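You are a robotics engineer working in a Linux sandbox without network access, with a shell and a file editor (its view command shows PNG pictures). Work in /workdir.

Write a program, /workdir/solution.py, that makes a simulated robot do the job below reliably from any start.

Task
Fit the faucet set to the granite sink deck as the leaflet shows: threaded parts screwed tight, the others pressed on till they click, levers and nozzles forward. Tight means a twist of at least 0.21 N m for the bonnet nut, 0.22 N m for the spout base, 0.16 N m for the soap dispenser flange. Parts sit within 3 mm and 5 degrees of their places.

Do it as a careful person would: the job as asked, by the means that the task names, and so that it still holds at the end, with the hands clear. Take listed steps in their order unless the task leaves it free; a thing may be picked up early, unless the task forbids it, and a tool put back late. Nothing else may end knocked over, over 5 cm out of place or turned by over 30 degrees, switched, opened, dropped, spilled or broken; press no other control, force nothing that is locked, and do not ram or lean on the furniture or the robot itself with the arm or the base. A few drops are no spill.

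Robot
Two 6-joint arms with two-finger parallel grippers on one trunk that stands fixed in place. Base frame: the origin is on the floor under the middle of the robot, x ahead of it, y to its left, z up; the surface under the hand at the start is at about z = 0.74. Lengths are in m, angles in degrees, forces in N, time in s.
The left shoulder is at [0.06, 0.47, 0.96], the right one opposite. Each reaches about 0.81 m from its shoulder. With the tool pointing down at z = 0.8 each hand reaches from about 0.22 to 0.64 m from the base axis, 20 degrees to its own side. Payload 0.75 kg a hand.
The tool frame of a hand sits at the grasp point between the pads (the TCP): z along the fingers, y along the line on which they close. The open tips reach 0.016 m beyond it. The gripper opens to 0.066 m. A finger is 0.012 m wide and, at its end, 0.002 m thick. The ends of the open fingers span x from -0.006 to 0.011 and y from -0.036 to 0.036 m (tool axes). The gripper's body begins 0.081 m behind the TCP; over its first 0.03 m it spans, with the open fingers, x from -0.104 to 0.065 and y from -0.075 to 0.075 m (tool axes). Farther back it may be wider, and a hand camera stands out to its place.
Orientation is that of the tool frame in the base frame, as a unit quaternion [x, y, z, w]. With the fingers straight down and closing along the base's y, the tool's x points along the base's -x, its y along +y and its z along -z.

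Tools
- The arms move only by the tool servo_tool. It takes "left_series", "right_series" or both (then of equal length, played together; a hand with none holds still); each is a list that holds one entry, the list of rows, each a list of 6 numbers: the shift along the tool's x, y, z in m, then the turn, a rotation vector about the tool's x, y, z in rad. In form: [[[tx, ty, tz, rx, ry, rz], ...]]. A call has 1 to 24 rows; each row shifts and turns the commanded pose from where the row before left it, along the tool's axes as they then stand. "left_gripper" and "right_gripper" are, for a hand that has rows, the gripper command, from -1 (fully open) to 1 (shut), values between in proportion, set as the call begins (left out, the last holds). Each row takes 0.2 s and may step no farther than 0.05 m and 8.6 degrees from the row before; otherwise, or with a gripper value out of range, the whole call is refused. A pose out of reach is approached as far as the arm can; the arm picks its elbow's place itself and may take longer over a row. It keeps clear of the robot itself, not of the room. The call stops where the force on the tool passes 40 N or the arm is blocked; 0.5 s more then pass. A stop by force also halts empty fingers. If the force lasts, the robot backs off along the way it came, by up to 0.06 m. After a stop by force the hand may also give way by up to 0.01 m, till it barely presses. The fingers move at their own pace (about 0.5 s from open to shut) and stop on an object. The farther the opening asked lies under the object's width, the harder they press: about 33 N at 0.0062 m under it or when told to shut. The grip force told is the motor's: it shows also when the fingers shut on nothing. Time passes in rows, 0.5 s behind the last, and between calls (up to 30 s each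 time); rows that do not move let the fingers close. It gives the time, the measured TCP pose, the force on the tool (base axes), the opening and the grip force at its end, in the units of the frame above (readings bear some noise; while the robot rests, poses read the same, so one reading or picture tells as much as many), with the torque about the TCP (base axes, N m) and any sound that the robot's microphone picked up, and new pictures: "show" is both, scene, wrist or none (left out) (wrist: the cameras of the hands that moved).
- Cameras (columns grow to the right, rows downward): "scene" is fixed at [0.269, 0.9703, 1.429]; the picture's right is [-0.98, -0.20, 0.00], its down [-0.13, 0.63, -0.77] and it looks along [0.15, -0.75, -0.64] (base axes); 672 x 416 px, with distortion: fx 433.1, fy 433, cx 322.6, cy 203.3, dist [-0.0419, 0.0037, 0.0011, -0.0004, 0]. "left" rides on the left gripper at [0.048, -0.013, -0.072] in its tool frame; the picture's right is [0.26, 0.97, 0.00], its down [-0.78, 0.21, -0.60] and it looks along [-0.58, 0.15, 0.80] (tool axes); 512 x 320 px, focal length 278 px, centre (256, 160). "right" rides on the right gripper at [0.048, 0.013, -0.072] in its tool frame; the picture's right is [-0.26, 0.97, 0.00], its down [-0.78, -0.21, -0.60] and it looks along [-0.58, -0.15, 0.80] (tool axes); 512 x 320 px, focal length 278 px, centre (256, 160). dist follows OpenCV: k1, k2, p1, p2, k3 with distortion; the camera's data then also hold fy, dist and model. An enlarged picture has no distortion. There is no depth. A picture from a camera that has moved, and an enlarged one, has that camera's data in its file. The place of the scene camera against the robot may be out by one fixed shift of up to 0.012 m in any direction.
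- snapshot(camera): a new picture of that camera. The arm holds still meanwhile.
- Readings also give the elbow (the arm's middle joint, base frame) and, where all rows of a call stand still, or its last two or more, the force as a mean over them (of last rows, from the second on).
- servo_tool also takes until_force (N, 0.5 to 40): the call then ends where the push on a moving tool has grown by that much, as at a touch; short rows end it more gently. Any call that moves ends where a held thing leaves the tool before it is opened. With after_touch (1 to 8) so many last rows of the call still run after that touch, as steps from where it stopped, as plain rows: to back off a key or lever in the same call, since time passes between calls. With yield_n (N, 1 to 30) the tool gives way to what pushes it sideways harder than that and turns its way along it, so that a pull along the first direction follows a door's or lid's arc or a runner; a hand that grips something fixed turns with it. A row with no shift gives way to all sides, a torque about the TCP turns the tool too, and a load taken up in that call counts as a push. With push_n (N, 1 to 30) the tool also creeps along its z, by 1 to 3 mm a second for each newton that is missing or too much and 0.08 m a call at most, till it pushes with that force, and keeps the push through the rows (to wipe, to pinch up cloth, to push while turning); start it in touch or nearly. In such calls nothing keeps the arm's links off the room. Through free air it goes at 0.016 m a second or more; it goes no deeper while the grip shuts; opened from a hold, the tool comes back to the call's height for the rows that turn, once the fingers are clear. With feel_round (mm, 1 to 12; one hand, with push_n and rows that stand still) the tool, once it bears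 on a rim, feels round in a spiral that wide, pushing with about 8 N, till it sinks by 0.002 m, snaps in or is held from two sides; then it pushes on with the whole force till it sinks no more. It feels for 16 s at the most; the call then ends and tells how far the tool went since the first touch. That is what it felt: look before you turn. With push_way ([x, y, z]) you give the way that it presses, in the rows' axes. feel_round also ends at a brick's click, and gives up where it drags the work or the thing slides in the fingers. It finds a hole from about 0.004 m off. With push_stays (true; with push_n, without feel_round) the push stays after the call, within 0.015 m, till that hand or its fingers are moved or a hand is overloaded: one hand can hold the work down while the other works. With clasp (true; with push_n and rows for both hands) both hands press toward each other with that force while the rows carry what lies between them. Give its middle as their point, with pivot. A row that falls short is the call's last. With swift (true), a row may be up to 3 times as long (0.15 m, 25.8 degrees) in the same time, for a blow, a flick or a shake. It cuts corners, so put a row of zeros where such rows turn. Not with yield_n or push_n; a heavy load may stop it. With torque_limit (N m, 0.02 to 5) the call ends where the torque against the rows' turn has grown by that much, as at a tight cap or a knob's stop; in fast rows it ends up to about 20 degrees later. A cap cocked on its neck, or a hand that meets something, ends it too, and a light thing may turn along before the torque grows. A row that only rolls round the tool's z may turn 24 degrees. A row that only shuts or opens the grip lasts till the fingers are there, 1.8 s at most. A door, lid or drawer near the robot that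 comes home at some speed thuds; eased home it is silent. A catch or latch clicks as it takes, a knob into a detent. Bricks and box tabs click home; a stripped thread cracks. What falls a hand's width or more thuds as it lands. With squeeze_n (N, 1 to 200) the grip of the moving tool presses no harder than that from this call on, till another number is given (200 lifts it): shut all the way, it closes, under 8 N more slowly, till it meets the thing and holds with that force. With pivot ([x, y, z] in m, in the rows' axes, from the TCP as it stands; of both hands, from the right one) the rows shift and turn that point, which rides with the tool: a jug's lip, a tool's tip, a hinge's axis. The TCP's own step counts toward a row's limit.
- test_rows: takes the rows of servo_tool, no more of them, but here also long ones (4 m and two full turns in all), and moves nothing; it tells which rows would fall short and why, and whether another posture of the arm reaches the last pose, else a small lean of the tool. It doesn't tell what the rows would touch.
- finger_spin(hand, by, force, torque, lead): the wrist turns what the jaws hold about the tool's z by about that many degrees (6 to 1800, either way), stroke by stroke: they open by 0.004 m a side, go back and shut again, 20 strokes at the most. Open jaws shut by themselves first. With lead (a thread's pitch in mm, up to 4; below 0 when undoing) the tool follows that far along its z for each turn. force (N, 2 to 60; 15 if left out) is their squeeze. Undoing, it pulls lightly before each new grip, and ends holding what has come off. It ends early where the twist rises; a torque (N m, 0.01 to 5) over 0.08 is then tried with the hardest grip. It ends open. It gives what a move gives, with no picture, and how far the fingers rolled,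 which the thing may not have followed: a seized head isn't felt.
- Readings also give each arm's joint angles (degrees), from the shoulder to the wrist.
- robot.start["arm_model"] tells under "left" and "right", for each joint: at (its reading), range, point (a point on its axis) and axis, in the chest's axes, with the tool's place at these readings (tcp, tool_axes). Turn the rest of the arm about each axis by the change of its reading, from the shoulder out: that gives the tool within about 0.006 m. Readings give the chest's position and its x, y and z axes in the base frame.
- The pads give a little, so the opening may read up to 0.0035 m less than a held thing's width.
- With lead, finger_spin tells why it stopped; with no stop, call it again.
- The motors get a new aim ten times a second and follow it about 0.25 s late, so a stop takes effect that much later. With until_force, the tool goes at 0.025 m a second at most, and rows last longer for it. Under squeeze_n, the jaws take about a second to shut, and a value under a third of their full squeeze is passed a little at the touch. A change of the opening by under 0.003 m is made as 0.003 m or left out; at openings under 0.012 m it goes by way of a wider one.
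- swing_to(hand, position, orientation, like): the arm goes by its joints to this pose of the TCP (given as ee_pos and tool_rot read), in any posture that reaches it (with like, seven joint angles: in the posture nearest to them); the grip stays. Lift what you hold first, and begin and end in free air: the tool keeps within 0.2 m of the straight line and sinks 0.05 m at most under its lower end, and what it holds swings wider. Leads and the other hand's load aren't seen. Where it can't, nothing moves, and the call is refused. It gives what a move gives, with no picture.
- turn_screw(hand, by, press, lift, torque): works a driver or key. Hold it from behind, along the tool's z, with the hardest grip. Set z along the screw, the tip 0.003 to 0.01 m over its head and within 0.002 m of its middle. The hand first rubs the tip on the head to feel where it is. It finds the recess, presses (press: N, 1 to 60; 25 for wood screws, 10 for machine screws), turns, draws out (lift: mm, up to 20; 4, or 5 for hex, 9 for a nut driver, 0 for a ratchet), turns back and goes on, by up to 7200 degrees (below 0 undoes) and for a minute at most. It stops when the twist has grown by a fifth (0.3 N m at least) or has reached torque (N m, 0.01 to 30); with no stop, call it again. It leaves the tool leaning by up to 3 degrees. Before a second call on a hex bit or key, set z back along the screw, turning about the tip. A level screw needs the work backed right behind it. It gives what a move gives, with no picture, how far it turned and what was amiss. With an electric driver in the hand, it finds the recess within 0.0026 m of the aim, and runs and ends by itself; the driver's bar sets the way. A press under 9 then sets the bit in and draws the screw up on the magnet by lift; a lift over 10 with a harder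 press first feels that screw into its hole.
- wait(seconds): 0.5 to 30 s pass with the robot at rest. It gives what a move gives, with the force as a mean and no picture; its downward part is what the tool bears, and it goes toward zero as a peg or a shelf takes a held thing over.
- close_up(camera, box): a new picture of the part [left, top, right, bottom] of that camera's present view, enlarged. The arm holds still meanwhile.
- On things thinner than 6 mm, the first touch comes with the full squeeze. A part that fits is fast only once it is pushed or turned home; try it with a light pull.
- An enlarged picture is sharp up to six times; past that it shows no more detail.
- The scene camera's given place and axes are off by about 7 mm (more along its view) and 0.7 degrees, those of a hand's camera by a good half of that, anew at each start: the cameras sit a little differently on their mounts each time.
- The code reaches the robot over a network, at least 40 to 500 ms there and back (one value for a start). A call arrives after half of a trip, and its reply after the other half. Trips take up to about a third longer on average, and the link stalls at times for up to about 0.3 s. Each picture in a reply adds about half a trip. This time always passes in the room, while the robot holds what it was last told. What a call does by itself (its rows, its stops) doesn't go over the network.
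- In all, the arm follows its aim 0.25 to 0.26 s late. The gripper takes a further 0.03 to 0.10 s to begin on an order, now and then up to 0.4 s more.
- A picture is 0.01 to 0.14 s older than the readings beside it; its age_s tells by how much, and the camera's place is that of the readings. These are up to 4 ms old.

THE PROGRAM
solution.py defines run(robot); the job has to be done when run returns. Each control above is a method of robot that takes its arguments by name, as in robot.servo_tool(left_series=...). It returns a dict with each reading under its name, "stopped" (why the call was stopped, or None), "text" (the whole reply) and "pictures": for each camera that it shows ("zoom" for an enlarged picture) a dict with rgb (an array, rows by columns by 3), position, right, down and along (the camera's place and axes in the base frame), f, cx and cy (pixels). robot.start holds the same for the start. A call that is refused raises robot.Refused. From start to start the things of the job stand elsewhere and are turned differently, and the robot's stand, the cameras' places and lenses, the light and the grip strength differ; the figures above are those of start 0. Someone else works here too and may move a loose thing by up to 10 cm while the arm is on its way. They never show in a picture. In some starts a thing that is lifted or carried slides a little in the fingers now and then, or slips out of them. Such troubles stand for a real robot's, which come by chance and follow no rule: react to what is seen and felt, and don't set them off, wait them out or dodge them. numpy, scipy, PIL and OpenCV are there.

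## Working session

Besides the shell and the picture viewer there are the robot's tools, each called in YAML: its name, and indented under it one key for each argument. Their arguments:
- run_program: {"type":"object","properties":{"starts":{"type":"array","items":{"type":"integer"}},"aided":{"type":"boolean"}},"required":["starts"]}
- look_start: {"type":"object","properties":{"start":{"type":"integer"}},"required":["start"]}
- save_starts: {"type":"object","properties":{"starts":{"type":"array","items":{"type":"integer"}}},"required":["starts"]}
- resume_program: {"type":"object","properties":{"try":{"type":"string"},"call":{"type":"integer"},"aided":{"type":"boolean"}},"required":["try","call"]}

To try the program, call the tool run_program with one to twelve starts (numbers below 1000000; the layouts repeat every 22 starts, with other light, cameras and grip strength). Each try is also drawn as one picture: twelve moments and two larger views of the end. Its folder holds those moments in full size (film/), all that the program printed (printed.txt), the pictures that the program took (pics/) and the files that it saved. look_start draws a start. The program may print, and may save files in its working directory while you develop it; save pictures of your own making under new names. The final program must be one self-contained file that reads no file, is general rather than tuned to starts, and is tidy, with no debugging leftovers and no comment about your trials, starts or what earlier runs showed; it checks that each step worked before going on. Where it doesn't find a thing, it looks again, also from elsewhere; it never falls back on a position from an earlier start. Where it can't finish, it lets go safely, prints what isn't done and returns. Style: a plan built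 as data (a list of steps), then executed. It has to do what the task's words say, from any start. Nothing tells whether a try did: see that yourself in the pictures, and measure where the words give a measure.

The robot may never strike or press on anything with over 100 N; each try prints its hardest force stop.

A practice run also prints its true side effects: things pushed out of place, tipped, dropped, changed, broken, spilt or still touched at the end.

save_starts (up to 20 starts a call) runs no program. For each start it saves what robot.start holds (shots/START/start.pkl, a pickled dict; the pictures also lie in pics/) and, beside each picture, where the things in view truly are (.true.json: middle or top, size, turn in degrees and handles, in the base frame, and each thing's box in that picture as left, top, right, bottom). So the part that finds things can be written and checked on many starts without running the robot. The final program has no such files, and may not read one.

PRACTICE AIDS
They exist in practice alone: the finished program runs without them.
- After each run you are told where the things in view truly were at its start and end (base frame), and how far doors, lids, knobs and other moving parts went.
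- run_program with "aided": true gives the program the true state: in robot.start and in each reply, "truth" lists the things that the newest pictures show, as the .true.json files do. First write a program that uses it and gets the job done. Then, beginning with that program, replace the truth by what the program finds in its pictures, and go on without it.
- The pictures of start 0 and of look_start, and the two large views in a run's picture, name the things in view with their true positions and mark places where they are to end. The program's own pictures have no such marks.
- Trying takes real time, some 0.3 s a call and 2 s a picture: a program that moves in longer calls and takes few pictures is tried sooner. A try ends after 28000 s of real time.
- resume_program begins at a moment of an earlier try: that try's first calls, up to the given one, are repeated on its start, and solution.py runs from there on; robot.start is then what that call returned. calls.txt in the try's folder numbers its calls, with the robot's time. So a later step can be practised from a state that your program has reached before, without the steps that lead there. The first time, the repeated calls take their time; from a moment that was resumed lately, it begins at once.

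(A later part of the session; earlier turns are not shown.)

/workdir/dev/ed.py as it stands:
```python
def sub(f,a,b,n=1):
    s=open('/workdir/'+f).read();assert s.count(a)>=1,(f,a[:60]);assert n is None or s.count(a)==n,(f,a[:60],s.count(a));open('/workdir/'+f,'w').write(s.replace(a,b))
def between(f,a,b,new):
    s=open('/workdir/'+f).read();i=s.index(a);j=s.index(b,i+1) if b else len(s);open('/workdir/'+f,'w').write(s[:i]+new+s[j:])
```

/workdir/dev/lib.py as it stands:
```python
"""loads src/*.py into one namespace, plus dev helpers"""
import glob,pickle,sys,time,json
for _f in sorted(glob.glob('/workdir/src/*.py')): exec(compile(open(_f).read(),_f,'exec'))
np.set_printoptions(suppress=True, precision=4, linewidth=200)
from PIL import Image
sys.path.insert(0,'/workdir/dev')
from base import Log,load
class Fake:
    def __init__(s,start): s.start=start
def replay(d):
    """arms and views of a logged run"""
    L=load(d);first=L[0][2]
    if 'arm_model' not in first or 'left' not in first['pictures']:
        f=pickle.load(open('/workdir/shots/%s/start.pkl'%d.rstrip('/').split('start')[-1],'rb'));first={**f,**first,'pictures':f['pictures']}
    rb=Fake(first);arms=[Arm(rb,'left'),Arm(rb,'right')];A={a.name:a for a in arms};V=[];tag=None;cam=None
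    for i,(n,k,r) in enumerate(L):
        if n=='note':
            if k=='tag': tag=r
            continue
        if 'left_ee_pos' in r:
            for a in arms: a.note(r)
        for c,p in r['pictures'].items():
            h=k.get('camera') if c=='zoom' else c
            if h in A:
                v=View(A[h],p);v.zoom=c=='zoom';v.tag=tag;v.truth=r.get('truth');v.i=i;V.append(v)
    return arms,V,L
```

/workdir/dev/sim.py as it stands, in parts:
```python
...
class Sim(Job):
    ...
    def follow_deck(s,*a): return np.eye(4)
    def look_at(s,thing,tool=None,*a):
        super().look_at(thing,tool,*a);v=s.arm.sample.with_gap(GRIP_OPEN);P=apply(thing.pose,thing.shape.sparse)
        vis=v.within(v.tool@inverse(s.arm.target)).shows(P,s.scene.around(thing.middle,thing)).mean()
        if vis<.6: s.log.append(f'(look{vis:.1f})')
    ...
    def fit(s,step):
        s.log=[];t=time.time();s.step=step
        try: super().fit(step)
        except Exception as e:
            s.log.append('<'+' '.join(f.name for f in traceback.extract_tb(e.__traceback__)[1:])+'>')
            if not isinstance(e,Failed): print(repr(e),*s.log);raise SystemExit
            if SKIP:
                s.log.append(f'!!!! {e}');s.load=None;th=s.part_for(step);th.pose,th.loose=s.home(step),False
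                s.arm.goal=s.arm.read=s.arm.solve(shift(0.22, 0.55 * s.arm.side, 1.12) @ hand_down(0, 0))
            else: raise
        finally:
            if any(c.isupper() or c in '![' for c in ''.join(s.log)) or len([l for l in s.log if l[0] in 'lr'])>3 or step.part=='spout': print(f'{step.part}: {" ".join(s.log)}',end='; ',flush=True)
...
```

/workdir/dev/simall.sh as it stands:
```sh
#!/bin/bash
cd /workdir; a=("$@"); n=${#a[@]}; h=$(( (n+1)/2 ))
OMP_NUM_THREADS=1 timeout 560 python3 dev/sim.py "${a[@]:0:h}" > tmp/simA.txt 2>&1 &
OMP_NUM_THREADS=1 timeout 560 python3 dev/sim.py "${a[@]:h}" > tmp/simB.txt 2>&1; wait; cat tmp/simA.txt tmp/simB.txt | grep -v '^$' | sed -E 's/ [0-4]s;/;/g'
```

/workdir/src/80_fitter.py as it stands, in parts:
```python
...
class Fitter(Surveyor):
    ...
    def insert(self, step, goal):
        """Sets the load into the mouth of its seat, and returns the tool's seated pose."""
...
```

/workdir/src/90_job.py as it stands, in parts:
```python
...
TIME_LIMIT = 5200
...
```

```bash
            self.swing_deck(side, heading(inverse(deck) @ back))
            arm.glide(shift(-0.03) @ arm.target)

''')
sub(D,'''        """Draws a heavy part a little nearer in its stand, if the arm can't lift it where it is; returns whether it set out to."""
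''','''        """Draws a heavy part a little nearer in its stand, if the arm can't lift it where it is; returns whether it set out to."""
        if not self.router.grasps(thing).weight or thing.pose[2, 2] < 0.9 or self.in_line(step, thing):
            return False
''')
between(D,'\n    def make_room(self',None,'')
sub(R,'    def clear_away(self','''    def nudge(self, edge, motion):
        """The arm and tool pose with which the shut fingers push along an edge's x while it makes a motion."""
        yaws, tilts = np.meshgrid(np.arange(-60, 61, 10) * DEG, np.arange(20, 71, 5) * DEG)
        tools = edge @ hand_down(yaws.ravel(), tilts.ravel()) @ shift(-3 * MM, 0, -16.5 * MM)
        shared = self.scene.relief().crowding(apply(shift(-0.02) @ tools, self.scene.hand.points(0)), self.scene.hand.margins)
        shared += 3 * (1 - tools[:, :3, 2] @ edge[:3, 0])
        costs = [shared + posture_costs(arm, tools) + posture_costs(arm, motion @ tools) for arm in self.arms]
        if np.min(costs) >= HOPELESS:
            raise Failed("there is no way to push the deck back")
        which, index = np.unravel_index(np.argmin(costs), np.shape(costs))
        return self.arms[which], tools[index]

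    def clear_away(self''')

S='dev/sim.py'
sub(S,"abs(gap-.046)>1e-6 else G.W.pending","abs(gap-.0465)>1e-6 else G.W.pending")
sub(S,"abs(g-.046)>1e-6","abs(g-.0465)>1e-6")
sub(S,"    self.reply=None\n","    self.reply={'time_s':0}\n")
sub(S,"            lo,hi=s.stroke(shift(z=2*MM)@seat@s.hold)\n            if hi-lo<100*DEG: s.log.append(f'(str{(hi-lo)/DEG:.0f})')","            lo,hi=s.stroke(shift(z=2*MM)@seat@s.hold,1)\n            if hi-lo<60*DEG: s.log.append(f'(STR{(hi-lo)/DEG:.0f}/{np.diff(s.stroke(shift(z=2*MM)@seat@s.hold,.33))[0]/DEG:.0f})')")
sub(S,"        if s.failed: raise SystemExit\n","        if s.failed: raise SystemExit\n        if s.deck_place is None: s.deck_place=s.scene.deck.pose\n")
sub(S,"W.withdraw();print(*W.log,end=' ')","d=W.scene.deck.pose;W.pending=0;W.withdraw();print('END',fmt((d-W.deck_place)[:2,3]),fmt((W.scene.deck.pose-W.deck_place)[:2,3]),*W.log,end=' ')")
sub(S,"                if a>25: s.log.append(f'(top{a:.0f})')\n","")
sub(S,"if len(s.log)>1 or time.time()-t>8 or int(s.log[0][1:])>9: print(f'{step.part}: {\" \".join(s.log)} {time.time()-t:.0f}s'","if any(c.isupper() or c in '![' for c in ''.join(s.log)) or len([l for l in s.log if l[0] in 'lr'])>3 or step.part=='spout': print(f'{step.part}: {\" \".join(s.log)}'")
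sub(S,"s.log.append(f'(lean{np.degrees(np.arccos(L[:,2,2].min().clip(-1,1))):.0f} pad{st[:,1].max()+PAD_TORQUE:.2f} up{st[up,0].max() if up.any() else -9:.1f} end{st[-1,0]:.1f} q5 {np.degrees(abs(P[:,4]).min()):.0f} n{len(P)})')","s.log.append(f'(lean{np.degrees(np.arccos(L[:,2,2].min().clip(-1,1))):.0f} up{st[up,0].max() if up.any() else -9:.1f} end{st[-1,0]:.1f})')")
Fu='dev/full.py'
sub(Fu,"    def face(s,goal):","""    def swing_deck(s,side,angle):
        d=s.scene.deck.pose;super().swing_deck(side,angle);note('  SWING',now(),side,round(angle/DEG),fmt((s.scene.deck.pose-d)[:2,3]),'gap',s.arm.gap)
    def face(s,goal):""")
sub('dev/harness.py',"    goal=self.target;r=_call(self,rows,**o)","    if H.robot.n>3200 or self.reply['time_s']>getattr(H,'cap',1e9)+500: raise TimeoutError\n    goal=self.target;r=_call(self,rows,**o)")
EOF
python3 tmp/e5.py; nproc; free -g | head -2; grep -n '"deck"' src/15_shapes.py | cut -c1-260; sed -n 166,167p src/15_shapes.py | cut -c1-200; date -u; dev/simall.sh 0:12 2:12 4:12 5:12 7:12 8:12 13:12 12:4
```

```text
2
               total        used        free      shared  buff/cache   available
Mem:               3           0           2           0           0           3
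164:        "deck": Shape(block("stone", (-45, 45), (-240, 240), (-30, 0)), block("stone", (-55, 55), (-178, -142), (-68, -30)),
        "air gap body": Shape(lathe("white", (0, 0), (15, 0), (15, 32), (13.8, 34), (11.8, 34), (11.8, 20), (5.1, 20),
                                    (5.1, 32), (3.4, 32), (3.4, 20), (0, 20))),
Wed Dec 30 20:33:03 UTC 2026
Traceback (most recent call last):
  File "/workdir/dev/sim.py", line 97, in fit
    try: super().fit(step)
         ~~~~~~~~~~~^^^^^^
  File "/workdir/src/90_job.py", line 80, in fit
    self.finish(step, thing, not self.in_line(step, thing) and self.mount(step, thing))
                                                               ~~~~~~~~~~^^^^^^^^^^^^^
  File "/workdir/src/90_job.py", line 28, in mount
    if self.aim_at(thing, move):
       ~~~~~~~~~~~^^^^^^^^^^^^^
  File "/workdir/src/70_work.py", line 224, in aim_at
    self.sight(thing, self.look_at(thing, planned, 0.7 if abs(thing.pose[2, 2]) < 0.5 else 0.5))
                      ~~~~~~~~~~~~^^^^^^^^^^^^^^^^^^^^^^^^^^^^^^^^^^^^^^^^^^^^^^^^^^^^^^^^^^^^^
TypeError: Sim.look_at() takes from 2 to 3 positional arguments but 4 were given
== 0 cap: [air gap body]r4 (DRAG -1 [-45 5] -16 True) <fit mount aim_at> !!!! Sim.look_at() takes from 2 to 3 positional arguments but 4 were given; Traceback (most recent call last):
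  File "/workdir/dev/sim.py", line 97, in fit
    try: super().fit(step)
         ~~~~~~~~~~~^^^^^^
  File "/workdir/src/90_job.py", line 80, in fit
    self.finish(step, thing, not self.in_line(step, thing) and self.mount(step, thing))
                                                               ~~~~~~~~~~^^^^^^^^^^^^^
  File "/workdir/src/90_job.py", line 28, in mount
    if self.aim_at(thing, move):
       ~~~~~~~~~~~^^^^^^^^^^^^^
  File "/workdir/src/70_work.py", line 224, in aim_at
    self.sight(thing, self.look_at(thing, planned, 0.7 if abs(thing.pose[2, 2]) < 0.5 else 0.5))
                      ~~~~~~~~~~~~^^^^^^^^^^^^^^^^^^^^^^^^^^^^^^^^^^^^^^^^^^^^^^^^^^^^^^^^^^^^^
TypeError: Sim.look_at() takes from 2 to 3 positional arguments but 4 were given
cover: <fit mount aim_at> !!!! Sim.look_at() takes from 2 to 3 positional arguments but 4 were given; Traceback (most recent call last):
  File "/workdir/dev/sim.py", line 97, in fit
    try: super().fit(step)
         ~~~~~~~~~~~^^^^^^
  File "/workdir/src/90_job.py", line 80, in fit
    self.finish(step, thing, not self.in_line(step, thing) and self.mount(step, thing))
                                                               ~~~~~~~~~~^^^^^^^^^^^^^
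  File "/workdir/src/90_job.py", line 28, in mount
    if self.aim_at(thing, move):
       ~~~~~~~~~~~^^^^^^^^^^^^^
  File "/workdir/src/70_work.py", line 224, in aim_at
    self.sight(thing, self.look_at(thing, planned, 0.7 if abs(thing.pose[2, 2]) < 0.5 else 0.5))
                      ~~~~~~~~~~~~^^^^^^^^^^^^^^^^^^^^^^^^^^^^^^^^^^^^^^^^^^^^^^^^^^^^^^^^^^^^^
TypeError: Sim.look_at() takes from 2 to 3 positional arguments but 4 were given
flange: <fit mount aim_at> !!!! Sim.look_at() takes from 2 to 3 positional arguments but 4 were given; Traceback (most recent call last):
  File "/workdir/dev/sim.py", line 97, in fit
    try: super().fit(step)
         ~~~~~~~~~~~^^^^^^
  File "/workdir/src/90_job.py", line 80, in fit
    self.finish(step, thing, not self.in_line(step, thing) and self.mount(step, thing))
                                                               ~~~~~~~~~~^^^^^^^^^^^^^
  File "/workdir/src/90_job.py", line 28, in mount
    if self.aim_at(thing, move):
       ~~~~~~~~~~~^^^^^^^^^^^^^
  File "/workdir/src/70_work.py", line 224, in aim_at
    self.sight(thing, self.look_at(thing, planned, 0.7 if abs(thing.pose[2, 2]) < 0.5 else 0.5))
                      ~~~~~~~~~~~~^^^^^^^^^^^^^^^^^^^^^^^^^^^^^^^^^^^^^^^^^^^^^^^^^^^^^^^^^^^^^
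TypeError: Sim.look_at() takes from 2 to 3 positional arguments but 4 were given
holder: <fit mount aim_at> !!!! Sim.look_at() takes from 2 to 3 positional arguments but 4 were given; Traceback (most recent call last):
  File "/workdir/dev/sim.py", line 97, in fit
    try: super().fit(step)
         ~~~~~~~~~~~^^^^^^
  File "/workdir/src/90_job.py", line 80, in fit
    self.finish(step, thing, not self.in_line(step, thing) and self.mount(step, thing))
                                                               ~~~~~~~~~~^^^^^^^^^^^^^
  File "/workdir/src/90_job.py", line 28, in mount
    if self.aim_at(thing, move):
       ~~~~~~~~~~~^^^^^^^^^^^^^
  File "/workdir/src/70_work.py", line 224, in aim_at
    self.sight(thing, self.look_at(thing, planned, 0.7 if abs(thing.pose[2, 2]) < 0.5 else 0.5))
                      ~~~~~~~~~~~~^^^^^^^^^^^^^^^^^^^^^^^^^^^^^^^^^^^^^^^^^^^^^^^^^^^^^^^^^^^^^
TypeError: Sim.look_at() takes from 2 to 3 positional arguments but 4 were given
pump: <fit mount aim_at> !!!! Sim.look_at() takes from 2 to 3 positional arguments but 4 were given; Traceback (most recent call last):
  File "/workdir/dev/sim.py", line 97, in fit
    try: super().fit(step)
         ~~~~~~~~~~~^^^^^^
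  File "/workdir/src/90_job.py", line 80, in fit
    self.finish(step, thing, not self.in_line(step, thing) and self.mount(step, thing))
                                                               ~~~~~~~~~~^^^^^^^^^^^^^
  File "/workdir/src/90_job.py", line 28, in mount
    if self.aim_at(thing, move):
       ~~~~~~~~~~~^^^^^^^^^^^^^
  File "/workdir/src/70_work.py", line 224, in aim_at
    self.sight(thing, self.look_at(thing, planned, 0.7 if abs(thing.pose[2, 2]) < 0.5 else 0.5))
                      ~~~~~~~~~~~~^^^^^^^^^^^^^^^^^^^^^^^^^^^^^^^^^^^^^^^^^^^^^^^^^^^^^^^^^^^^^
TypeError: Sim.look_at() takes from 2 to 3 positional arguments but 4 were given
pump head: <fit mount aim_at> !!!! Sim.look_at() takes from 2 to 3 positional arguments but 4 were given; Traceback (most recent call last):
  File "/workdir/dev/sim.py", line 97, in fit
    try: super().fit(step)
         ~~~~~~~~~~~^^^^^^
  File "/workdir/src/90_job.py", line 80, in fit
    self.finish(step, thing, not self.in_line(step, thing) and self.mount(step, thing))
                                                               ~~~~~~~~~~^^^^^^^^^^^^^
  File "/workdir/src/90_job.py", line 28, in mount
    if self.aim_at(thing, move):
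       ~~~~~~~~~~~^^^^^^^^^^^^^
  File "/workdir/src/70_work.py", line 224, in aim_at
    self.sight(thing, self.look_at(thing, planned, 0.7 if abs(thing.pose[2, 2]) < 0.5 else 0.5))
                      ~~~~~~~~~~~~^^^^^^^^^^^^^^^^^^^^^^^^^^^^^^^^^^^^^^^^^^^^^^^^^^^^^^^^^^^^^
TypeError: Sim.look_at() takes from 2 to 3 positional arguments but 4 were given
sprayer: <fit mount aim_at> !!!! Sim.look_at() takes from 2 to 3 positional arguments but 4 were given; Traceback (most recent call last):
  File "/workdir/dev/sim.py", line 97, in fit
    try: super().fit(step)
         ~~~~~~~~~~~^^^^^^
  File "/workdir/src/90_job.py", line 80, in fit
    self.finish(step, thing, not self.in_line(step, thing) and self.mount(step, thing))
                                                               ~~~~~~~~~~^^^^^^^^^^^^^
  File "/workdir/src/90_job.py", line 28, in mount
    if self.aim_at(thing, move):
       ~~~~~~~~~~~^^^^^^^^^^^^^
  File "/workdir/src/70_work.py", line 224, in aim_at
    self.sight(thing, self.look_at(thing, planned, 0.7 if abs(thing.pose[2, 2]) < 0.5 else 0.5))
                      ~~~~~~~~~~~~^^^^^^^^^^^^^^^^^^^^^^^^^^^^^^^^^^^^^^^^^^^^^^^^^^^^^^^^^^^^^
TypeError: Sim.look_at() takes from 2 to 3 positional arguments but 4 were given
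spout: <fit mount aim_at> !!!! Sim.look_at() takes from 2 to 3 positional arguments but 4 were given; Traceback (most recent call last):
  File "/workdir/dev/sim.py", line 97, in fit
    try: super().fit(step)
         ~~~~~~~~~~~^^^^^^
  File "/workdir/src/90_job.py", line 80, in fit
    self.finish(step, thing, not self.in_line(step, thing) and self.mount(step, thing))
                                                               ~~~~~~~~~~^^^^^^^^^^^^^
  File "/workdir/src/90_job.py", line 28, in mount
    if self.aim_at(thing, move):
       ~~~~~~~~~~~^^^^^^^^^^^^^
  File "/workdir/src/70_work.py", line 224, in aim_at
    self.sight(thing, self.look_at(thing, planned, 0.7 if abs(thing.pose[2, 2]) < 0.5 else 0.5))
                      ~~~~~~~~~~~~^^^^^^^^^^^^^^^^^^^^^^^^^^^^^^^^^^^^^^^^^^^^^^^^^^^^^^^^^^^^^
TypeError: Sim.look_at() takes from 2 to 3 positional arguments but 4 were given
END [-45 5] [-45 5] 19 calls 57 s
== 2 cap: [air gap body]l0 (DRAG -1 [-24 -2] 9 True) <fit mount aim_at> !!!! Sim.look_at() takes from 2 to 3 positional arguments but 4 were given; Traceback (most recent call last):
  File "/workdir/dev/sim.py", line 97, in fit
    try: super().fit(step)
         ~~~~~~~~~~~^^^^^^
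  File "/workdir/src/90_job.py", line 80, in fit
    self.finish(step, thing, not self.in_line(step, thing) and self.mount(step, thing))
                                                               ~~~~~~~~~~^^^^^^^^^^^^^
  File "/workdir/src/90_job.py", line 28, in mount
    if self.aim_at(thing, move):
       ~~~~~~~~~~~^^^^^^^^^^^^^
  File "/workdir/src/70_work.py", line 224, in aim_at
    self.sight(thing, self.look_at(thing, planned, 0.7 if abs(thing.pose[2, 2]) < 0.5 else 0.5))
                      ~~~~~~~~~~~~^^^^^^^^^^^^^^^^^^^^^^^^^^^^^^^^^^^^^^^^^^^^^^^^^^^^^^^^^^^^^
TypeError: Sim.look_at() takes from 2 to 3 positional arguments but 4 were given
cover: <fit mount aim_at> !!!! Sim.look_at() takes from 2 to 3 positional arguments but 4 were given; Traceback (most recent call last):
  File "/workdir/dev/sim.py", line 97, in fit
    try: super().fit(step)
         ~~~~~~~~~~~^^^^^^
  File "/workdir/src/90_job.py", line 80, in fit
    self.finish(step, thing, not self.in_line(step, thing) and self.mount(step, thing))
                                                               ~~~~~~~~~~^^^^^^^^^^^^^
  File "/workdir/src/90_job.py", line 28, in mount
    if self.aim_at(thing, move):
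       ~~~~~~~~~~~^^^^^^^^^^^^^
  File "/workdir/src/70_work.py", line 224, in aim_at
    self.sight(thing, self.look_at(thing, planned, 0.7 if abs(thing.pose[2, 2]) < 0.5 else 0.5))
                      ~~~~~~~~~~~~^^^^^^^^^^^^^^^^^^^^^^^^^^^^^^^^^^^^^^^^^^^^^^^^^^^^^^^^^^^^^
TypeError: Sim.look_at() takes from 2 to 3 positional arguments but 4 were given
flange: <fit mount aim_at> !!!! Sim.look_at() takes from 2 to 3 positional arguments but 4 were given; Traceback (most recent call last):
  File "/workdir/dev/sim.py", line 97, in fit
    try: super().fit(step)
         ~~~~~~~~~~~^^^^^^
  File "/workdir/src/90_job.py", line 80, in fit
    self.finish(step, thing, not self.in_line(step, thing) and self.mount(step, thing))
                                                               ~~~~~~~~~~^^^^^^^^^^^^^
  File "/workdir/src/90_job.py", line 28, in mount
    if self.aim_at(thing, move):
       ~~~~~~~~~~~^^^^^^^^^^^^^
  File "/workdir/src/70_work.py", line 224, in aim_at
    self.sight(thing, self.look_at(thing, planned, 0.7 if abs(thing.pose[2, 2]) < 0.5 else 0.5))
                      ~~~~~~~~~~~~^^^^^^^^^^^^^^^^^^^^^^^^^^^^^^^^^^^^^^^^^^^^^^^^^^^^^^^^^^^^^
TypeError: Sim.look_at() takes from 2 to 3 positional arguments but 4 were given
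holder: <fit mount aim_at> !!!! Sim.look_at() takes from 2 to 3 positional arguments but 4 were given; Traceback (most recent call last):
  File "/workdir/dev/sim.py", line 97, in fit
    try: super().fit(step)
         ~~~~~~~~~~~^^^^^^
  File "/workdir/src/90_job.py", line 80, in fit
    self.finish(step, thing, not self.in_line(step, thing) and self.mount(step, thing))
                                                               ~~~~~~~~~~^^^^^^^^^^^^^
  File "/workdir/src/90_job.py", line 28, in mount
    if self.aim_at(thing, move):
       ~~~~~~~~~~~^^^^^^^^^^^^^
  File "/workdir/src/70_work.py", line 224, in aim_at
    self.sight(thing, self.look_at(thing, planned, 0.7 if abs(thing.pose[2, 2]) < 0.5 else 0.5))
                      ~~~~~~~~~~~~^^^^^^^^^^^^^^^^^^^^^^^^^^^^^^^^^^^^^^^^^^^^^^^^^^^^^^^^^^^^^
TypeError: Sim.look_at() takes from 2 to 3 positional arguments but 4 were given
pump: <fit mount aim_at> !!!! Sim.look_at() takes from 2 to 3 positional arguments but 4 were given; Traceback (most recent call last):
  File "/workdir/dev/sim.py", line 97, in fit
    try: super().fit(step)
         ~~~~~~~~~~~^^^^^^
  File "/workdir/src/90_job.py", line 80, in fit
    self.finish(step, thing, not self.in_line(step, thing) and self.mount(step, thing))
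                                                               ~~~~~~~~~~^^^^^^^^^^^^^
  File "/workdir/src/90_job.py", line 28, in mount
    if self.aim_at(thing, move):
       ~~~~~~~~~~~^^^^^^^^^^^^^
  File "/workdir/src/70_work.py", line 224, in aim_at
    self.sight(thing, self.look_at(thing, planned, 0.7 if abs(thing.pose[2, 2]) < 0.5 else 0.5))
                      ~~~~~~~~~~~~^^^^^^^^^^^^^^^^^^^^^^^^^^^^^^^^^^^^^^^^^^^^^^^^^^^^^^^^^^^^^
TypeError: Sim.look_at() takes from 2 to 3 positional arguments but 4 were given
pump head: <fit mount aim_at> !!!! Sim.look_at() takes from 2 to 3 positional arguments but 4 were given; Traceback (most recent call last):
  File "/workdir/dev/sim.py", line 97, in fit
    try: super().fit(step)
         ~~~~~~~~~~~^^^^^^
  File "/workdir/src/90_job.py", line 80, in fit
    self.finish(step, thing, not self.in_line(step, thing) and self.mount(step, thing))
                                                               ~~~~~~~~~~^^^^^^^^^^^^^
  File "/workdir/src/90_job.py", line 28, in mount
    if self.aim_at(thing, move):
       ~~~~~~~~~~~^^^^^^^^^^^^^
  File "/workdir/src/70_work.py", line 224, in aim_at
    self.sight(thing, self.look_at(thing, planned, 0.7 if abs(thing.pose[2, 2]) < 0.5 else 0.5))
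                      ~~~~~~~~~~~~^^^^^^^^^^^^^^^^^^^^^^^^^^^^^^^^^^^^^^^^^^^^^^^^^^^^^^^^^^^^^
TypeError: Sim.look_at() takes from 2 to 3 positional arguments but 4 were given
sprayer: <fit mount aim_at> !!!! Sim.look_at() takes from 2 to 3 positional arguments but 4 were given; Traceback (most recent call last):
  File "/workdir/dev/sim.py", line 97, in fit
    try: super().fit(step)
         ~~~~~~~~~~~^^^^^^
  File "/workdir/src/90_job.py", line 80, in fit
    self.finish(step, thing, not self.in_line(step, thing) and self.mount(step, thing))
                                                               ~~~~~~~~~~^^^^^^^^^^^^^
  File "/workdir/src/90_job.py", line 28, in mount
    if self.aim_at(thing, move):
       ~~~~~~~~~~~^^^^^^^^^^^^^
  File "/workdir/src/70_work.py", line 224, in aim_at
    self.sight(thing, self.look_at(thing, planned, 0.7 if abs(thing.pose[2, 2]) < 0.5 else 0.5))
                      ~~~~~~~~~~~~^^^^^^^^^^^^^^^^^^^^^^^^^^^^^^^^^^^^^^^^^^^^^^^^^^^^^^^^^^^^^
TypeError: Sim.look_at() takes from 2 to 3 positional arguments but 4 were given
< truncated lines 233-819 >
...elf.make_room(step):
           ~~~~~~~~~~~~~~^^^^^^
  File "/workdir/src/90_job.py", line 69, in make_room
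    if self.shift_deck(self.pull_for(thing, coming) or self.pull_near(step, thing)):
       ~~~~~~~~~~~~~~~^^^^^^^^^^^^^^^^^^^^^^^^^^^^^^^^^^^^^^^^^^^^^^^^^^^^^^^^^^^^^
  File "/workdir/src/85_deck.py", line 138, in shift_deck
    if self.pick_up(in_the_way[0], move):
       ~~~~~~~~~~~~^^^^^^^^^^^^^^^^^^^^^
  File "/workdir/src/70_work.py", line 267, in pick_up
    if not self.aim_at(thing, move):
           ~~~~~~~~~~~^^^^^^^^^^^^^
  File "/workdir/src/70_work.py", line 224, in aim_at
    self.sight(thing, self.look_at(thing, planned, 0.7 if abs(thing.pose[2, 2]) < 0.5 else 0.5))
                      ~~~~~~~~~~~~^^^^^^^^^^^^^^^^^^^^^^^^^^^^^^^^^^^^^^^^^^^^^^^^^^^^^^^^^^^^^
TypeError: Sim.look_at() takes from 2 to 3 positional arguments but 4 were given
END [0 0] [0 0] 8 calls 52 s
== 12 nut: <fit make_room shift_deck pick_up aim_at> !!!! Sim.look_at() takes from 2 to 3 positional arguments but 4 were given; Traceback (most recent call last):
  File "/workdir/dev/sim.py", line 97, in fit
    try: super().fit(step)
         ~~~~~~~~~~~^^^^^^
  File "/workdir/src/90_job.py", line 80, in fit
    self.finish(step, thing, not self.in_line(step, thing) and self.mount(step, thing))
                                                               ~~~~~~~~~~^^^^^^^^^^^^^
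  File "/workdir/src/90_job.py", line 28, in mount
    if self.aim_at(thing, move):
       ~~~~~~~~~~~^^^^^^^^^^^^^
  File "/workdir/src/70_work.py", line 224, in aim_at
    self.sight(thing, self.look_at(thing, planned, 0.7 if abs(thing.pose[2, 2]) < 0.5 else 0.5))
                      ~~~~~~~~~~~~^^^^^^^^^^^^^^^^^^^^^^^^^^^^^^^^^^^^^^^^^^^^^^^^^^^^^^^^^^^^^
TypeError: Sim.look_at() takes from 2 to 3 positional arguments but 4 were given
nut: <fit mount aim_at> !!!! Sim.look_at() takes from 2 to 3 positional arguments but 4 were given; Traceback (most recent call last):
  File "/workdir/dev/sim.py", line 97, in fit
    try: super().fit(step)
         ~~~~~~~~~~~^^^^^^
  File "/workdir/src/90_job.py", line 80, in fit
    self.finish(step, thing, not self.in_line(step, thing) and self.mount(step, thing))
                                                               ~~~~~~~~~~^^^^^^^^^^^^^
  File "/workdir/src/90_job.py", line 28, in mount
    if self.aim_at(thing, move):
       ~~~~~~~~~~~^^^^^^^^^^^^^
  File "/workdir/src/70_work.py", line 224, in aim_at
    self.sight(thing, self.look_at(thing, planned, 0.7 if abs(thing.pose[2, 2]) < 0.5 else 0.5))
                      ~~~~~~~~~~~~^^^^^^^^^^^^^^^^^^^^^^^^^^^^^^^^^^^^^^^^^^^^^^^^^^^^^^^^^^^^^
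TypeError: Sim.look_at() takes from 2 to 3 positional arguments but 4 were given
escutcheon: <fit mount aim_at> !!!! Sim.look_at() takes from 2 to 3 positional arguments but 4 were given; Traceback (most recent call last):
  File "/workdir/dev/sim.py", line 97, in fit
    try: super().fit(step)
         ~~~~~~~~~~~^^^^^^
  File "/workdir/src/90_job.py", line 80, in fit
    self.finish(step, thing, not self.in_line(step, thing) and self.mount(step, thing))
                                                               ~~~~~~~~~~^^^^^^^^^^^^^
  File "/workdir/src/90_job.py", line 28, in mount
    if self.aim_at(thing, move):
       ~~~~~~~~~~~^^^^^^^^^^^^^
  File "/workdir/src/70_work.py", line 224, in aim_at
    self.sight(thing, self.look_at(thing, planned, 0.7 if abs(thing.pose[2, 2]) < 0.5 else 0.5))
                      ~~~~~~~~~~~~^^^^^^^^^^^^^^^^^^^^^^^^^^^^^^^^^^^^^^^^^^^^^^^^^^^^^^^^^^^^^
TypeError: Sim.look_at() takes from 2 to 3 positional arguments but 4 were given
escutcheon: <fit mount aim_at> !!!! Sim.look_at() takes from 2 to 3 positional arguments but 4 were given; Traceback (most recent call last):
  File "/workdir/dev/sim.py", line 97, in fit
    try: super().fit(step)
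         ~~~~~~~~~~~^^^^^^
  File "/workdir/src/90_job.py", line 80, in fit
    self.finish(step, thing, not self.in_line(step, thing) and self.mount(step, thing))
                                                               ~~~~~~~~~~^^^^^^^^^^^^^
  File "/workdir/src/90_job.py", line 28, in mount
    if self.aim_at(thing, move):
       ~~~~~~~~~~~^^^^^^^^^^^^^
  File "/workdir/src/70_work.py", line 224, in aim_at
    self.sight(thing, self.look_at(thing, planned, 0.7 if abs(thing.pose[2, 2]) < 0.5 else 0.5))
                      ~~~~~~~~~~~~^^^^^^^^^^^^^^^^^^^^^^^^^^^^^^^^^^^^^^^^^^^^^^^^^^^^^^^^^^^^^
TypeError: Sim.look_at() takes from 2 to 3 positional arguments but 4 were given
cold lever: <fit mount aim_at> !!!! Sim.look_at() takes from 2 to 3 positional arguments but 4 were given; Traceback (most recent call last):
  File "/workdir/dev/sim.py", line 97, in fit
    try: super().fit(step)
         ~~~~~~~~~~~^^^^^^
  File "/workdir/src/90_job.py", line 80, in fit
    self.finish(step, thing, not self.in_line(step, thing) and self.mount(step, thing))
                                                               ~~~~~~~~~~^^^^^^^^^^^^^
  File "/workdir/src/90_job.py", line 28, in mount
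    if self.aim_at(thing, move):
       ~~~~~~~~~~~^^^^^^^^^^^^^
  File "/workdir/src/70_work.py", line 224, in aim_at
    self.sight(thing, self.look_at(thing, planned, 0.7 if abs(thing.pose[2, 2]) < 0.5 else 0.5))
                      ~~~~~~~~~~~~^^^^^^^^^^^^^^^^^^^^^^^^^^^^^^^^^^^^^^^^^^^^^^^^^^^^^^^^^^^^^
TypeError: Sim.look_at() takes from 2 to 3 positional arguments but 4 were given
hot lever: <fit mount aim_at> !!!! Sim.look_at() takes from 2 to 3 positional arguments but 4 were given; Traceback (most recent call last):
  File "/workdir/dev/sim.py", line 97, in fit
    try: super().fit(step)
         ~~~~~~~~~~~^^^^^^
  File "/workdir/src/90_job.py", line 80, in fit
    self.finish(step, thing, not self.in_line(step, thing) and self.mount(step, thing))
                                                               ~~~~~~~~~~^^^^^^^^^^^^^
  File "/workdir/src/90_job.py", line 28, in mount
    if self.aim_at(thing, move):
       ~~~~~~~~~~~^^^^^^^^^^^^^
  File "/workdir/src/70_work.py", line 224, in aim_at
    self.sight(thing, self.look_at(thing, planned, 0.7 if abs(thing.pose[2, 2]) < 0.5 else 0.5))
                      ~~~~~~~~~~~~^^^^^^^^^^^^^^^^^^^^^^^^^^^^^^^^^^^^^^^^^^^^^^^^^^^^^^^^^^^^^
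TypeError: Sim.look_at() takes from 2 to 3 positional arguments but 4 were given
blue button: <fit mount aim_at> !!!! Sim.look_at() takes from 2 to 3 positional arguments but 4 were given; Traceback (most recent call last):
  File "/workdir/dev/sim.py", line 97, in fit
    try: super().fit(step)
         ~~~~~~~~~~~^^^^^^
  File "/workdir/src/90_job.py", line 80, in fit
    self.finish(step, thing, not self.in_line(step, thing) and self.mount(step, thing))
                                                               ~~~~~~~~~~^^^^^^^^^^^^^
  File "/workdir/src/90_job.py", line 28, in mount
    if self.aim_at(thing, move):
       ~~~~~~~~~~~^^^^^^^^^^^^^
  File "/workdir/src/70_work.py", line 224, in aim_at
    self.sight(thing, self.look_at(thing, planned, 0.7 if abs(thing.pose[2, 2]) < 0.5 else 0.5))
                      ~~~~~~~~~~~~^^^^^^^^^^^^^^^^^^^^^^^^^^^^^^^^^^^^^^^^^^^^^^^^^^^^^^^^^^^^^
TypeError: Sim.look_at() takes from 2 to 3 positional arguments but 4 were given
red button: <fit mount aim_at> !!!! Sim.look_at() takes from 2 to 3 positional arguments but 4 were given; Traceback (most recent call last):
  File "/workdir/dev/sim.py", line 97, in fit
    try: super().fit(step)
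         ~~~~~~~~~~~^^^^^^
  File "/workdir/src/90_job.py", line 76, in fit
    if not self.make_room(step):
           ~~~~~~~~~~~~~~^^^^^^
  File "/workdir/src/90_job.py", line 69, in make_room
    if self.shift_deck(self.pull_for(thing, coming) or self.pull_near(step, thing)):
       ~~~~~~~~~~~~~~~^^^^^^^^^^^^^^^^^^^^^^^^^^^^^^^^^^^^^^^^^^^^^^^^^^^^^^^^^^^^^
  File "/workdir/src/85_deck.py", line 138, in shift_deck
    if self.pick_up(in_the_way[0], move):
       ~~~~~~~~~~~~^^^^^^^^^^^^^^^^^^^^^
  File "/workdir/src/70_work.py", line 267, in pick_up
    if not self.aim_at(thing, move):
           ~~~~~~~~~~~^^^^^^^^^^^^^
  File "/workdir/src/70_work.py", line 224, in aim_at
    self.sight(thing, self.look_at(thing, planned, 0.7 if abs(thing.pose[2, 2]) < 0.5 else 0.5))
                      ~~~~~~~~~~~~^^^^^^^^^^^^^^^^^^^^^^^^^^^^^^^^^^^^^^^^^^^^^^^^^^^^^^^^^^^^^
TypeError: Sim.look_at() takes from 2 to 3 positional arguments but 4 were given
cap: <fit make_room shift_deck pick_up aim_at> !!!! Sim.look_at() takes from 2 to 3 positional arguments but 4 were given; Traceback (most recent call last):
  File "/workdir/dev/sim.py", line 97, in fit
    try: super().fit(step)
         ~~~~~~~~~~~^^^^^^
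  File "/workdir/src/90_job.py", line 80, in fit
    self.finish(step, thing, not self.in_line(step, thing) and self.mount(step, thing))
                                                               ~~~~~~~~~~^^^^^^^^^^^^^
  File "/workdir/src/90_job.py", line 28, in mount
    if self.aim_at(thing, move):
       ~~~~~~~~~~~^^^^^^^^^^^^^
  File "/workdir/src/70_work.py", line 224, in aim_at
    self.sight(thing, self.look_at(thing, planned, 0.7 if abs(thing.pose[2, 2]) < 0.5 else 0.5))
                      ~~~~~~~~~~~~^^^^^^^^^^^^^^^^^^^^^^^^^^^^^^^^^^^^^^^^^^^^^^^^^^^^^^^^^^^^^
TypeError: Sim.look_at() takes from 2 to 3 positional arguments but 4 were given
cover: <fit mount aim_at> !!!! Sim.look_at() takes from 2 to 3 positional arguments but 4 were given; Traceback (most recent call last):
  File "/workdir/dev/sim.py", line 97, in fit
    try: super().fit(step)
         ~~~~~~~~~~~^^^^^^
  File "/workdir/src/90_job.py", line 80, in fit
    self.finish(step, thing, not self.in_line(step, thing) and self.mount(step, thing))
                                                               ~~~~~~~~~~^^^^^^^^^^^^^
  File "/workdir/src/90_job.py", line 28, in mount
    if self.aim_at(thing, move):
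       ~~~~~~~~~~~^^^^^^^^^^^^^
  File "/workdir/src/70_work.py", line 224, in aim_at
    self.sight(thing, self.look_at(thing, planned, 0.7 if abs(thing.pose[2, 2]) < 0.5 else 0.5))
                      ~~~~~~~~~~~~^^^^^^^^^^^^^^^^^^^^^^^^^^^^^^^^^^^^^^^^^^^^^^^^^^^^^^^^^^^^^
TypeError: Sim.look_at() takes from 2 to 3 positional arguments but 4 were given
flange: <fit mount aim_at> !!!! Sim.look_at() takes from 2 to 3 positional arguments but 4 were given; Traceback (most recent call last):
  File "/workdir/dev/sim.py", line 97, in fit
    try: super().fit(step)
         ~~~~~~~~~~~^^^^^^
  File "/workdir/src/90_job.py", line 80, in fit
    self.finish(step, thing, not self.in_line(step, thing) and self.mount(step, thing))
                                                               ~~~~~~~~~~^^^^^^^^^^^^^
  File "/workdir/src/90_job.py", line 28, in mount
    if self.aim_at(thing, move):
       ~~~~~~~~~~~^^^^^^^^^^^^^
  File "/workdir/src/70_work.py", line 224, in aim_at
    self.sight(thing, self.look_at(thing, planned, 0.7 if abs(thing.pose[2, 2]) < 0.5 else 0.5))
                      ~~~~~~~~~~~~^^^^^^^^^^^^^^^^^^^^^^^^^^^^^^^^^^^^^^^^^^^^^^^^^^^^^^^^^^^^^
TypeError: Sim.look_at() takes from 2 to 3 positional arguments but 4 were given
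holder: <fit mount aim_at> !!!! Sim.look_at() takes from 2 to 3 positional arguments but 4 were given; Traceback (most recent call last):
  File "/workdir/dev/sim.py", line 97, in fit
    try: super().fit(step)
         ~~~~~~~~~~~^^^^^^
  File "/workdir/src/90_job.py", line 80, in fit
    self.finish(step, thing, not self.in_line(step, thing) and self.mount(step, thing))
                                                               ~~~~~~~~~~^^^^^^^^^^^^^
  File "/workdir/src/90_job.py", line 28, in mount
    if self.aim_at(thing, move):
       ~~~~~~~~~~~^^^^^^^^^^^^^
  File "/workdir/src/70_work.py", line 224, in aim_at
    self.sight(thing, self.look_at(thing, planned, 0.7 if abs(thing.pose[2, 2]) < 0.5 else 0.5))
                      ~~~~~~~~~~~~^^^^^^^^^^^^^^^^^^^^^^^^^^^^^^^^^^^^^^^^^^^^^^^^^^^^^^^^^^^^^
TypeError: Sim.look_at() takes from 2 to 3 positional arguments but 4 were given
pump: <fit mount aim_at> !!!! Sim.look_at() takes from 2 to 3 positional arguments but 4 were given; Traceback (most recent call last):
  File "/workdir/dev/sim.py", line 97, in fit
    try: super().fit(step)
         ~~~~~~~~~~~^^^^^^
  File "/workdir/src/90_job.py", line 80, in fit
    self.finish(step, thing, not self.in_line(step, thing) and self.mount(step, thing))
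                                                               ~~~~~~~~~~^^^^^^^^^^^^^
  File "/workdir/src/90_job.py", line 28, in mount
    if self.aim_at(thing, move):
       ~~~~~~~~~~~^^^^^^^^^^^^^
  File "/workdir/src/70_work.py", line 224, in aim_at
    self.sight(thing, self.look_at(thing, planned, 0.7 if abs(thing.pose[2, 2]) < 0.5 else 0.5))
                      ~~~~~~~~~~~~^^^^^^^^^^^^^^^^^^^^^^^^^^^^^^^^^^^^^^^^^^^^^^^^^^^^^^^^^^^^^
TypeError: Sim.look_at() takes from 2 to 3 positional arguments but 4 were given
pump head: <fit mount aim_at> !!!! Sim.look_at() takes from 2 to 3 positional arguments but 4 were given; Traceback (most recent call last):
  File "/workdir/dev/sim.py", line 97, in fit
    try: super().fit(step)
         ~~~~~~~~~~~^^^^^^
  File "/workdir/src/90_job.py", line 80, in fit
    self.finish(step, thing, not self.in_line(step, thing) and self.mount(step, thing))
                                                               ~~~~~~~~~~^^^^^^^^^^^^^
  File "/workdir/src/90_job.py", line 28, in mount
    if self.aim_at(thing, move):
       ~~~~~~~~~~~^^^^^^^^^^^^^
  File "/workdir/src/70_work.py", line 224, in aim_at
    self.sight(thing, self.look_at(thing, planned, 0.7 if abs(thing.pose[2, 2]) < 0.5 else 0.5))
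                      ~~~~~~~~~~~~^^^^^^^^^^^^^^^^^^^^^^^^^^^^^^^^^^^^^^^^^^^^^^^^^^^^^^^^^^^^^
TypeError: Sim.look_at() takes from 2 to 3 positional arguments but 4 were given
sprayer: <fit mount aim_at> !!!! Sim.look_at() takes from 2 to 3 positional arguments but 4 were given; Traceback (most recent call last):
  File "/workdir/dev/sim.py", line 97, in fit
    try: super().fit(step)
         ~~~~~~~~~~~^^^^^^
  File "/workdir/src/90_job.py", line 80, in fit
    self.finish(step, thing, not self.in_line(step, thing) and self.mount(step, thing))
                                                               ~~~~~~~~~~^^^^^^^^^^^^^
  File "/workdir/src/90_job.py", line 28, in mount
    if self.aim_at(thing, move):
       ~~~~~~~~~~~^^^^^^^^^^^^^
  File "/workdir/src/70_work.py", line 224, in aim_at
    self.sight(thing, self.look_at(thing, planned, 0.7 if abs(thing.pose[2, 2]) < 0.5 else 0.5))
                      ~~~~~~~~~~~~^^^^^^^^^^^^^^^^^^^^^^^^^^^^^^^^^^^^^^^^^^^^^^^^^^^^^^^^^^^^^
TypeError: Sim.look_at() takes from 2 to 3 positional arguments but 4 were given
spout: <fit mount aim_at> !!!! Sim.look_at() takes from 2 to 3 positional arguments but 4 were given; END [0 0] [0 0] 12 calls 70 s
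```

```bash
cd /workdir
python3 - <<'EOF'
import sys;sys.path.insert(0,'/workdir/dev')
from ed import *
S='dev/sim.py'
sub(S,"def look_at(s,thing,tool=None):\n        super().look_at(thing,tool);","def look_at(s,thing,tool=None,*a):\n        super().look_at(thing,tool,*a);")
sub(S,"if not isinstance(e,Failed): traceback.print_exc()","if not isinstance(e,Failed): print(repr(e),*s.log);raise SystemExit")
EOF
dev/simall.sh 0:12 2:12 4:12 5:12 7:12 8:12 13:12 12:4 | cut -c1-700 | head -20
```

```text
== 0 cap: [air gap body]r4 (DRAG -1 [-45 5] -16 True) l2; spout: l4 (lean1 up1.2 end0.3) (lean0 up-0.1 end0.1); END [-45 5] [-45 5] 230 calls 75 s
== 2 cap: [air gap body]l0 (DRAG -1 [-24 -2] 9 True) l2; spout: l3 (lean1 up-0.6 end-1.1); END [-24 -2] [-24 -2] 205 calls 81 s
== 4 cap: [holder]l3> [cover]r4> [soap stud]r2 (DRAG 1 [-34 3] -12 True) [soap stud]r1 (DRAG 1 [-14 3] -17 True) l3; spout: l5 (lean1 up-0.1 end-1.3) (lean0 up-1.7 end-1.3); END [-47 7] [-47 7] 253 calls 68 s
== 5 cap: [air gap body]l1 (DRAG -1 [-34 -3] 12 True) l2; spout: l3 (lean2 up-1.9 end-1.9); END [-34 -3] [-34 -3] 235 calls 78 s
== 7 cap: l3> [air gap body]l1 (DRAG -1 [-45 -5] 16 True) l1; spout: l8 (lean2 up-0.2 end-1.4) (lean0 up-1.8 end0.8); END [-45 -5] [-45 -5] 221 calls 78 s
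== 8 cap: l3> [air gap body]l1 (DRAG -1 [-43 -6] 16 True) l1; spout: l3 (lean1 up-1.2 end-1.9); END [-43 -6] [-43 -6] 253 calls 85 s
== 13 cap: [pump head]l4> [air gap body]l1 (DRAG -1 [-34 -4] 12 True) l4; sprayer: l14> r11 r19 r20 r4; spout: l7 (TOW [-30 1 -0]) l3 (lean1 up-0.1 end-1.7) (lean0 up-2.1 end-0.4); END [-34 -4] [-34 -4] 277 calls 74 s
== 12 nut: [cap]l3> [holder]l3> [hot lever]l4> [pump head]l3> [escutcheon]r3> [air gap body]l1 (DRAG -1 [-53 -9] 19 True) [soap stud]r1 (DRAG 1 [-13 -4] 14 True) r5; spout: l6 (lean1 up-1.1 end-1.7) (lean0 up-2.1 end0.4) (WATCH 1.0 1.0); END [-66 -13] [-19 -8] (look0.0) 493 calls 98 s
```

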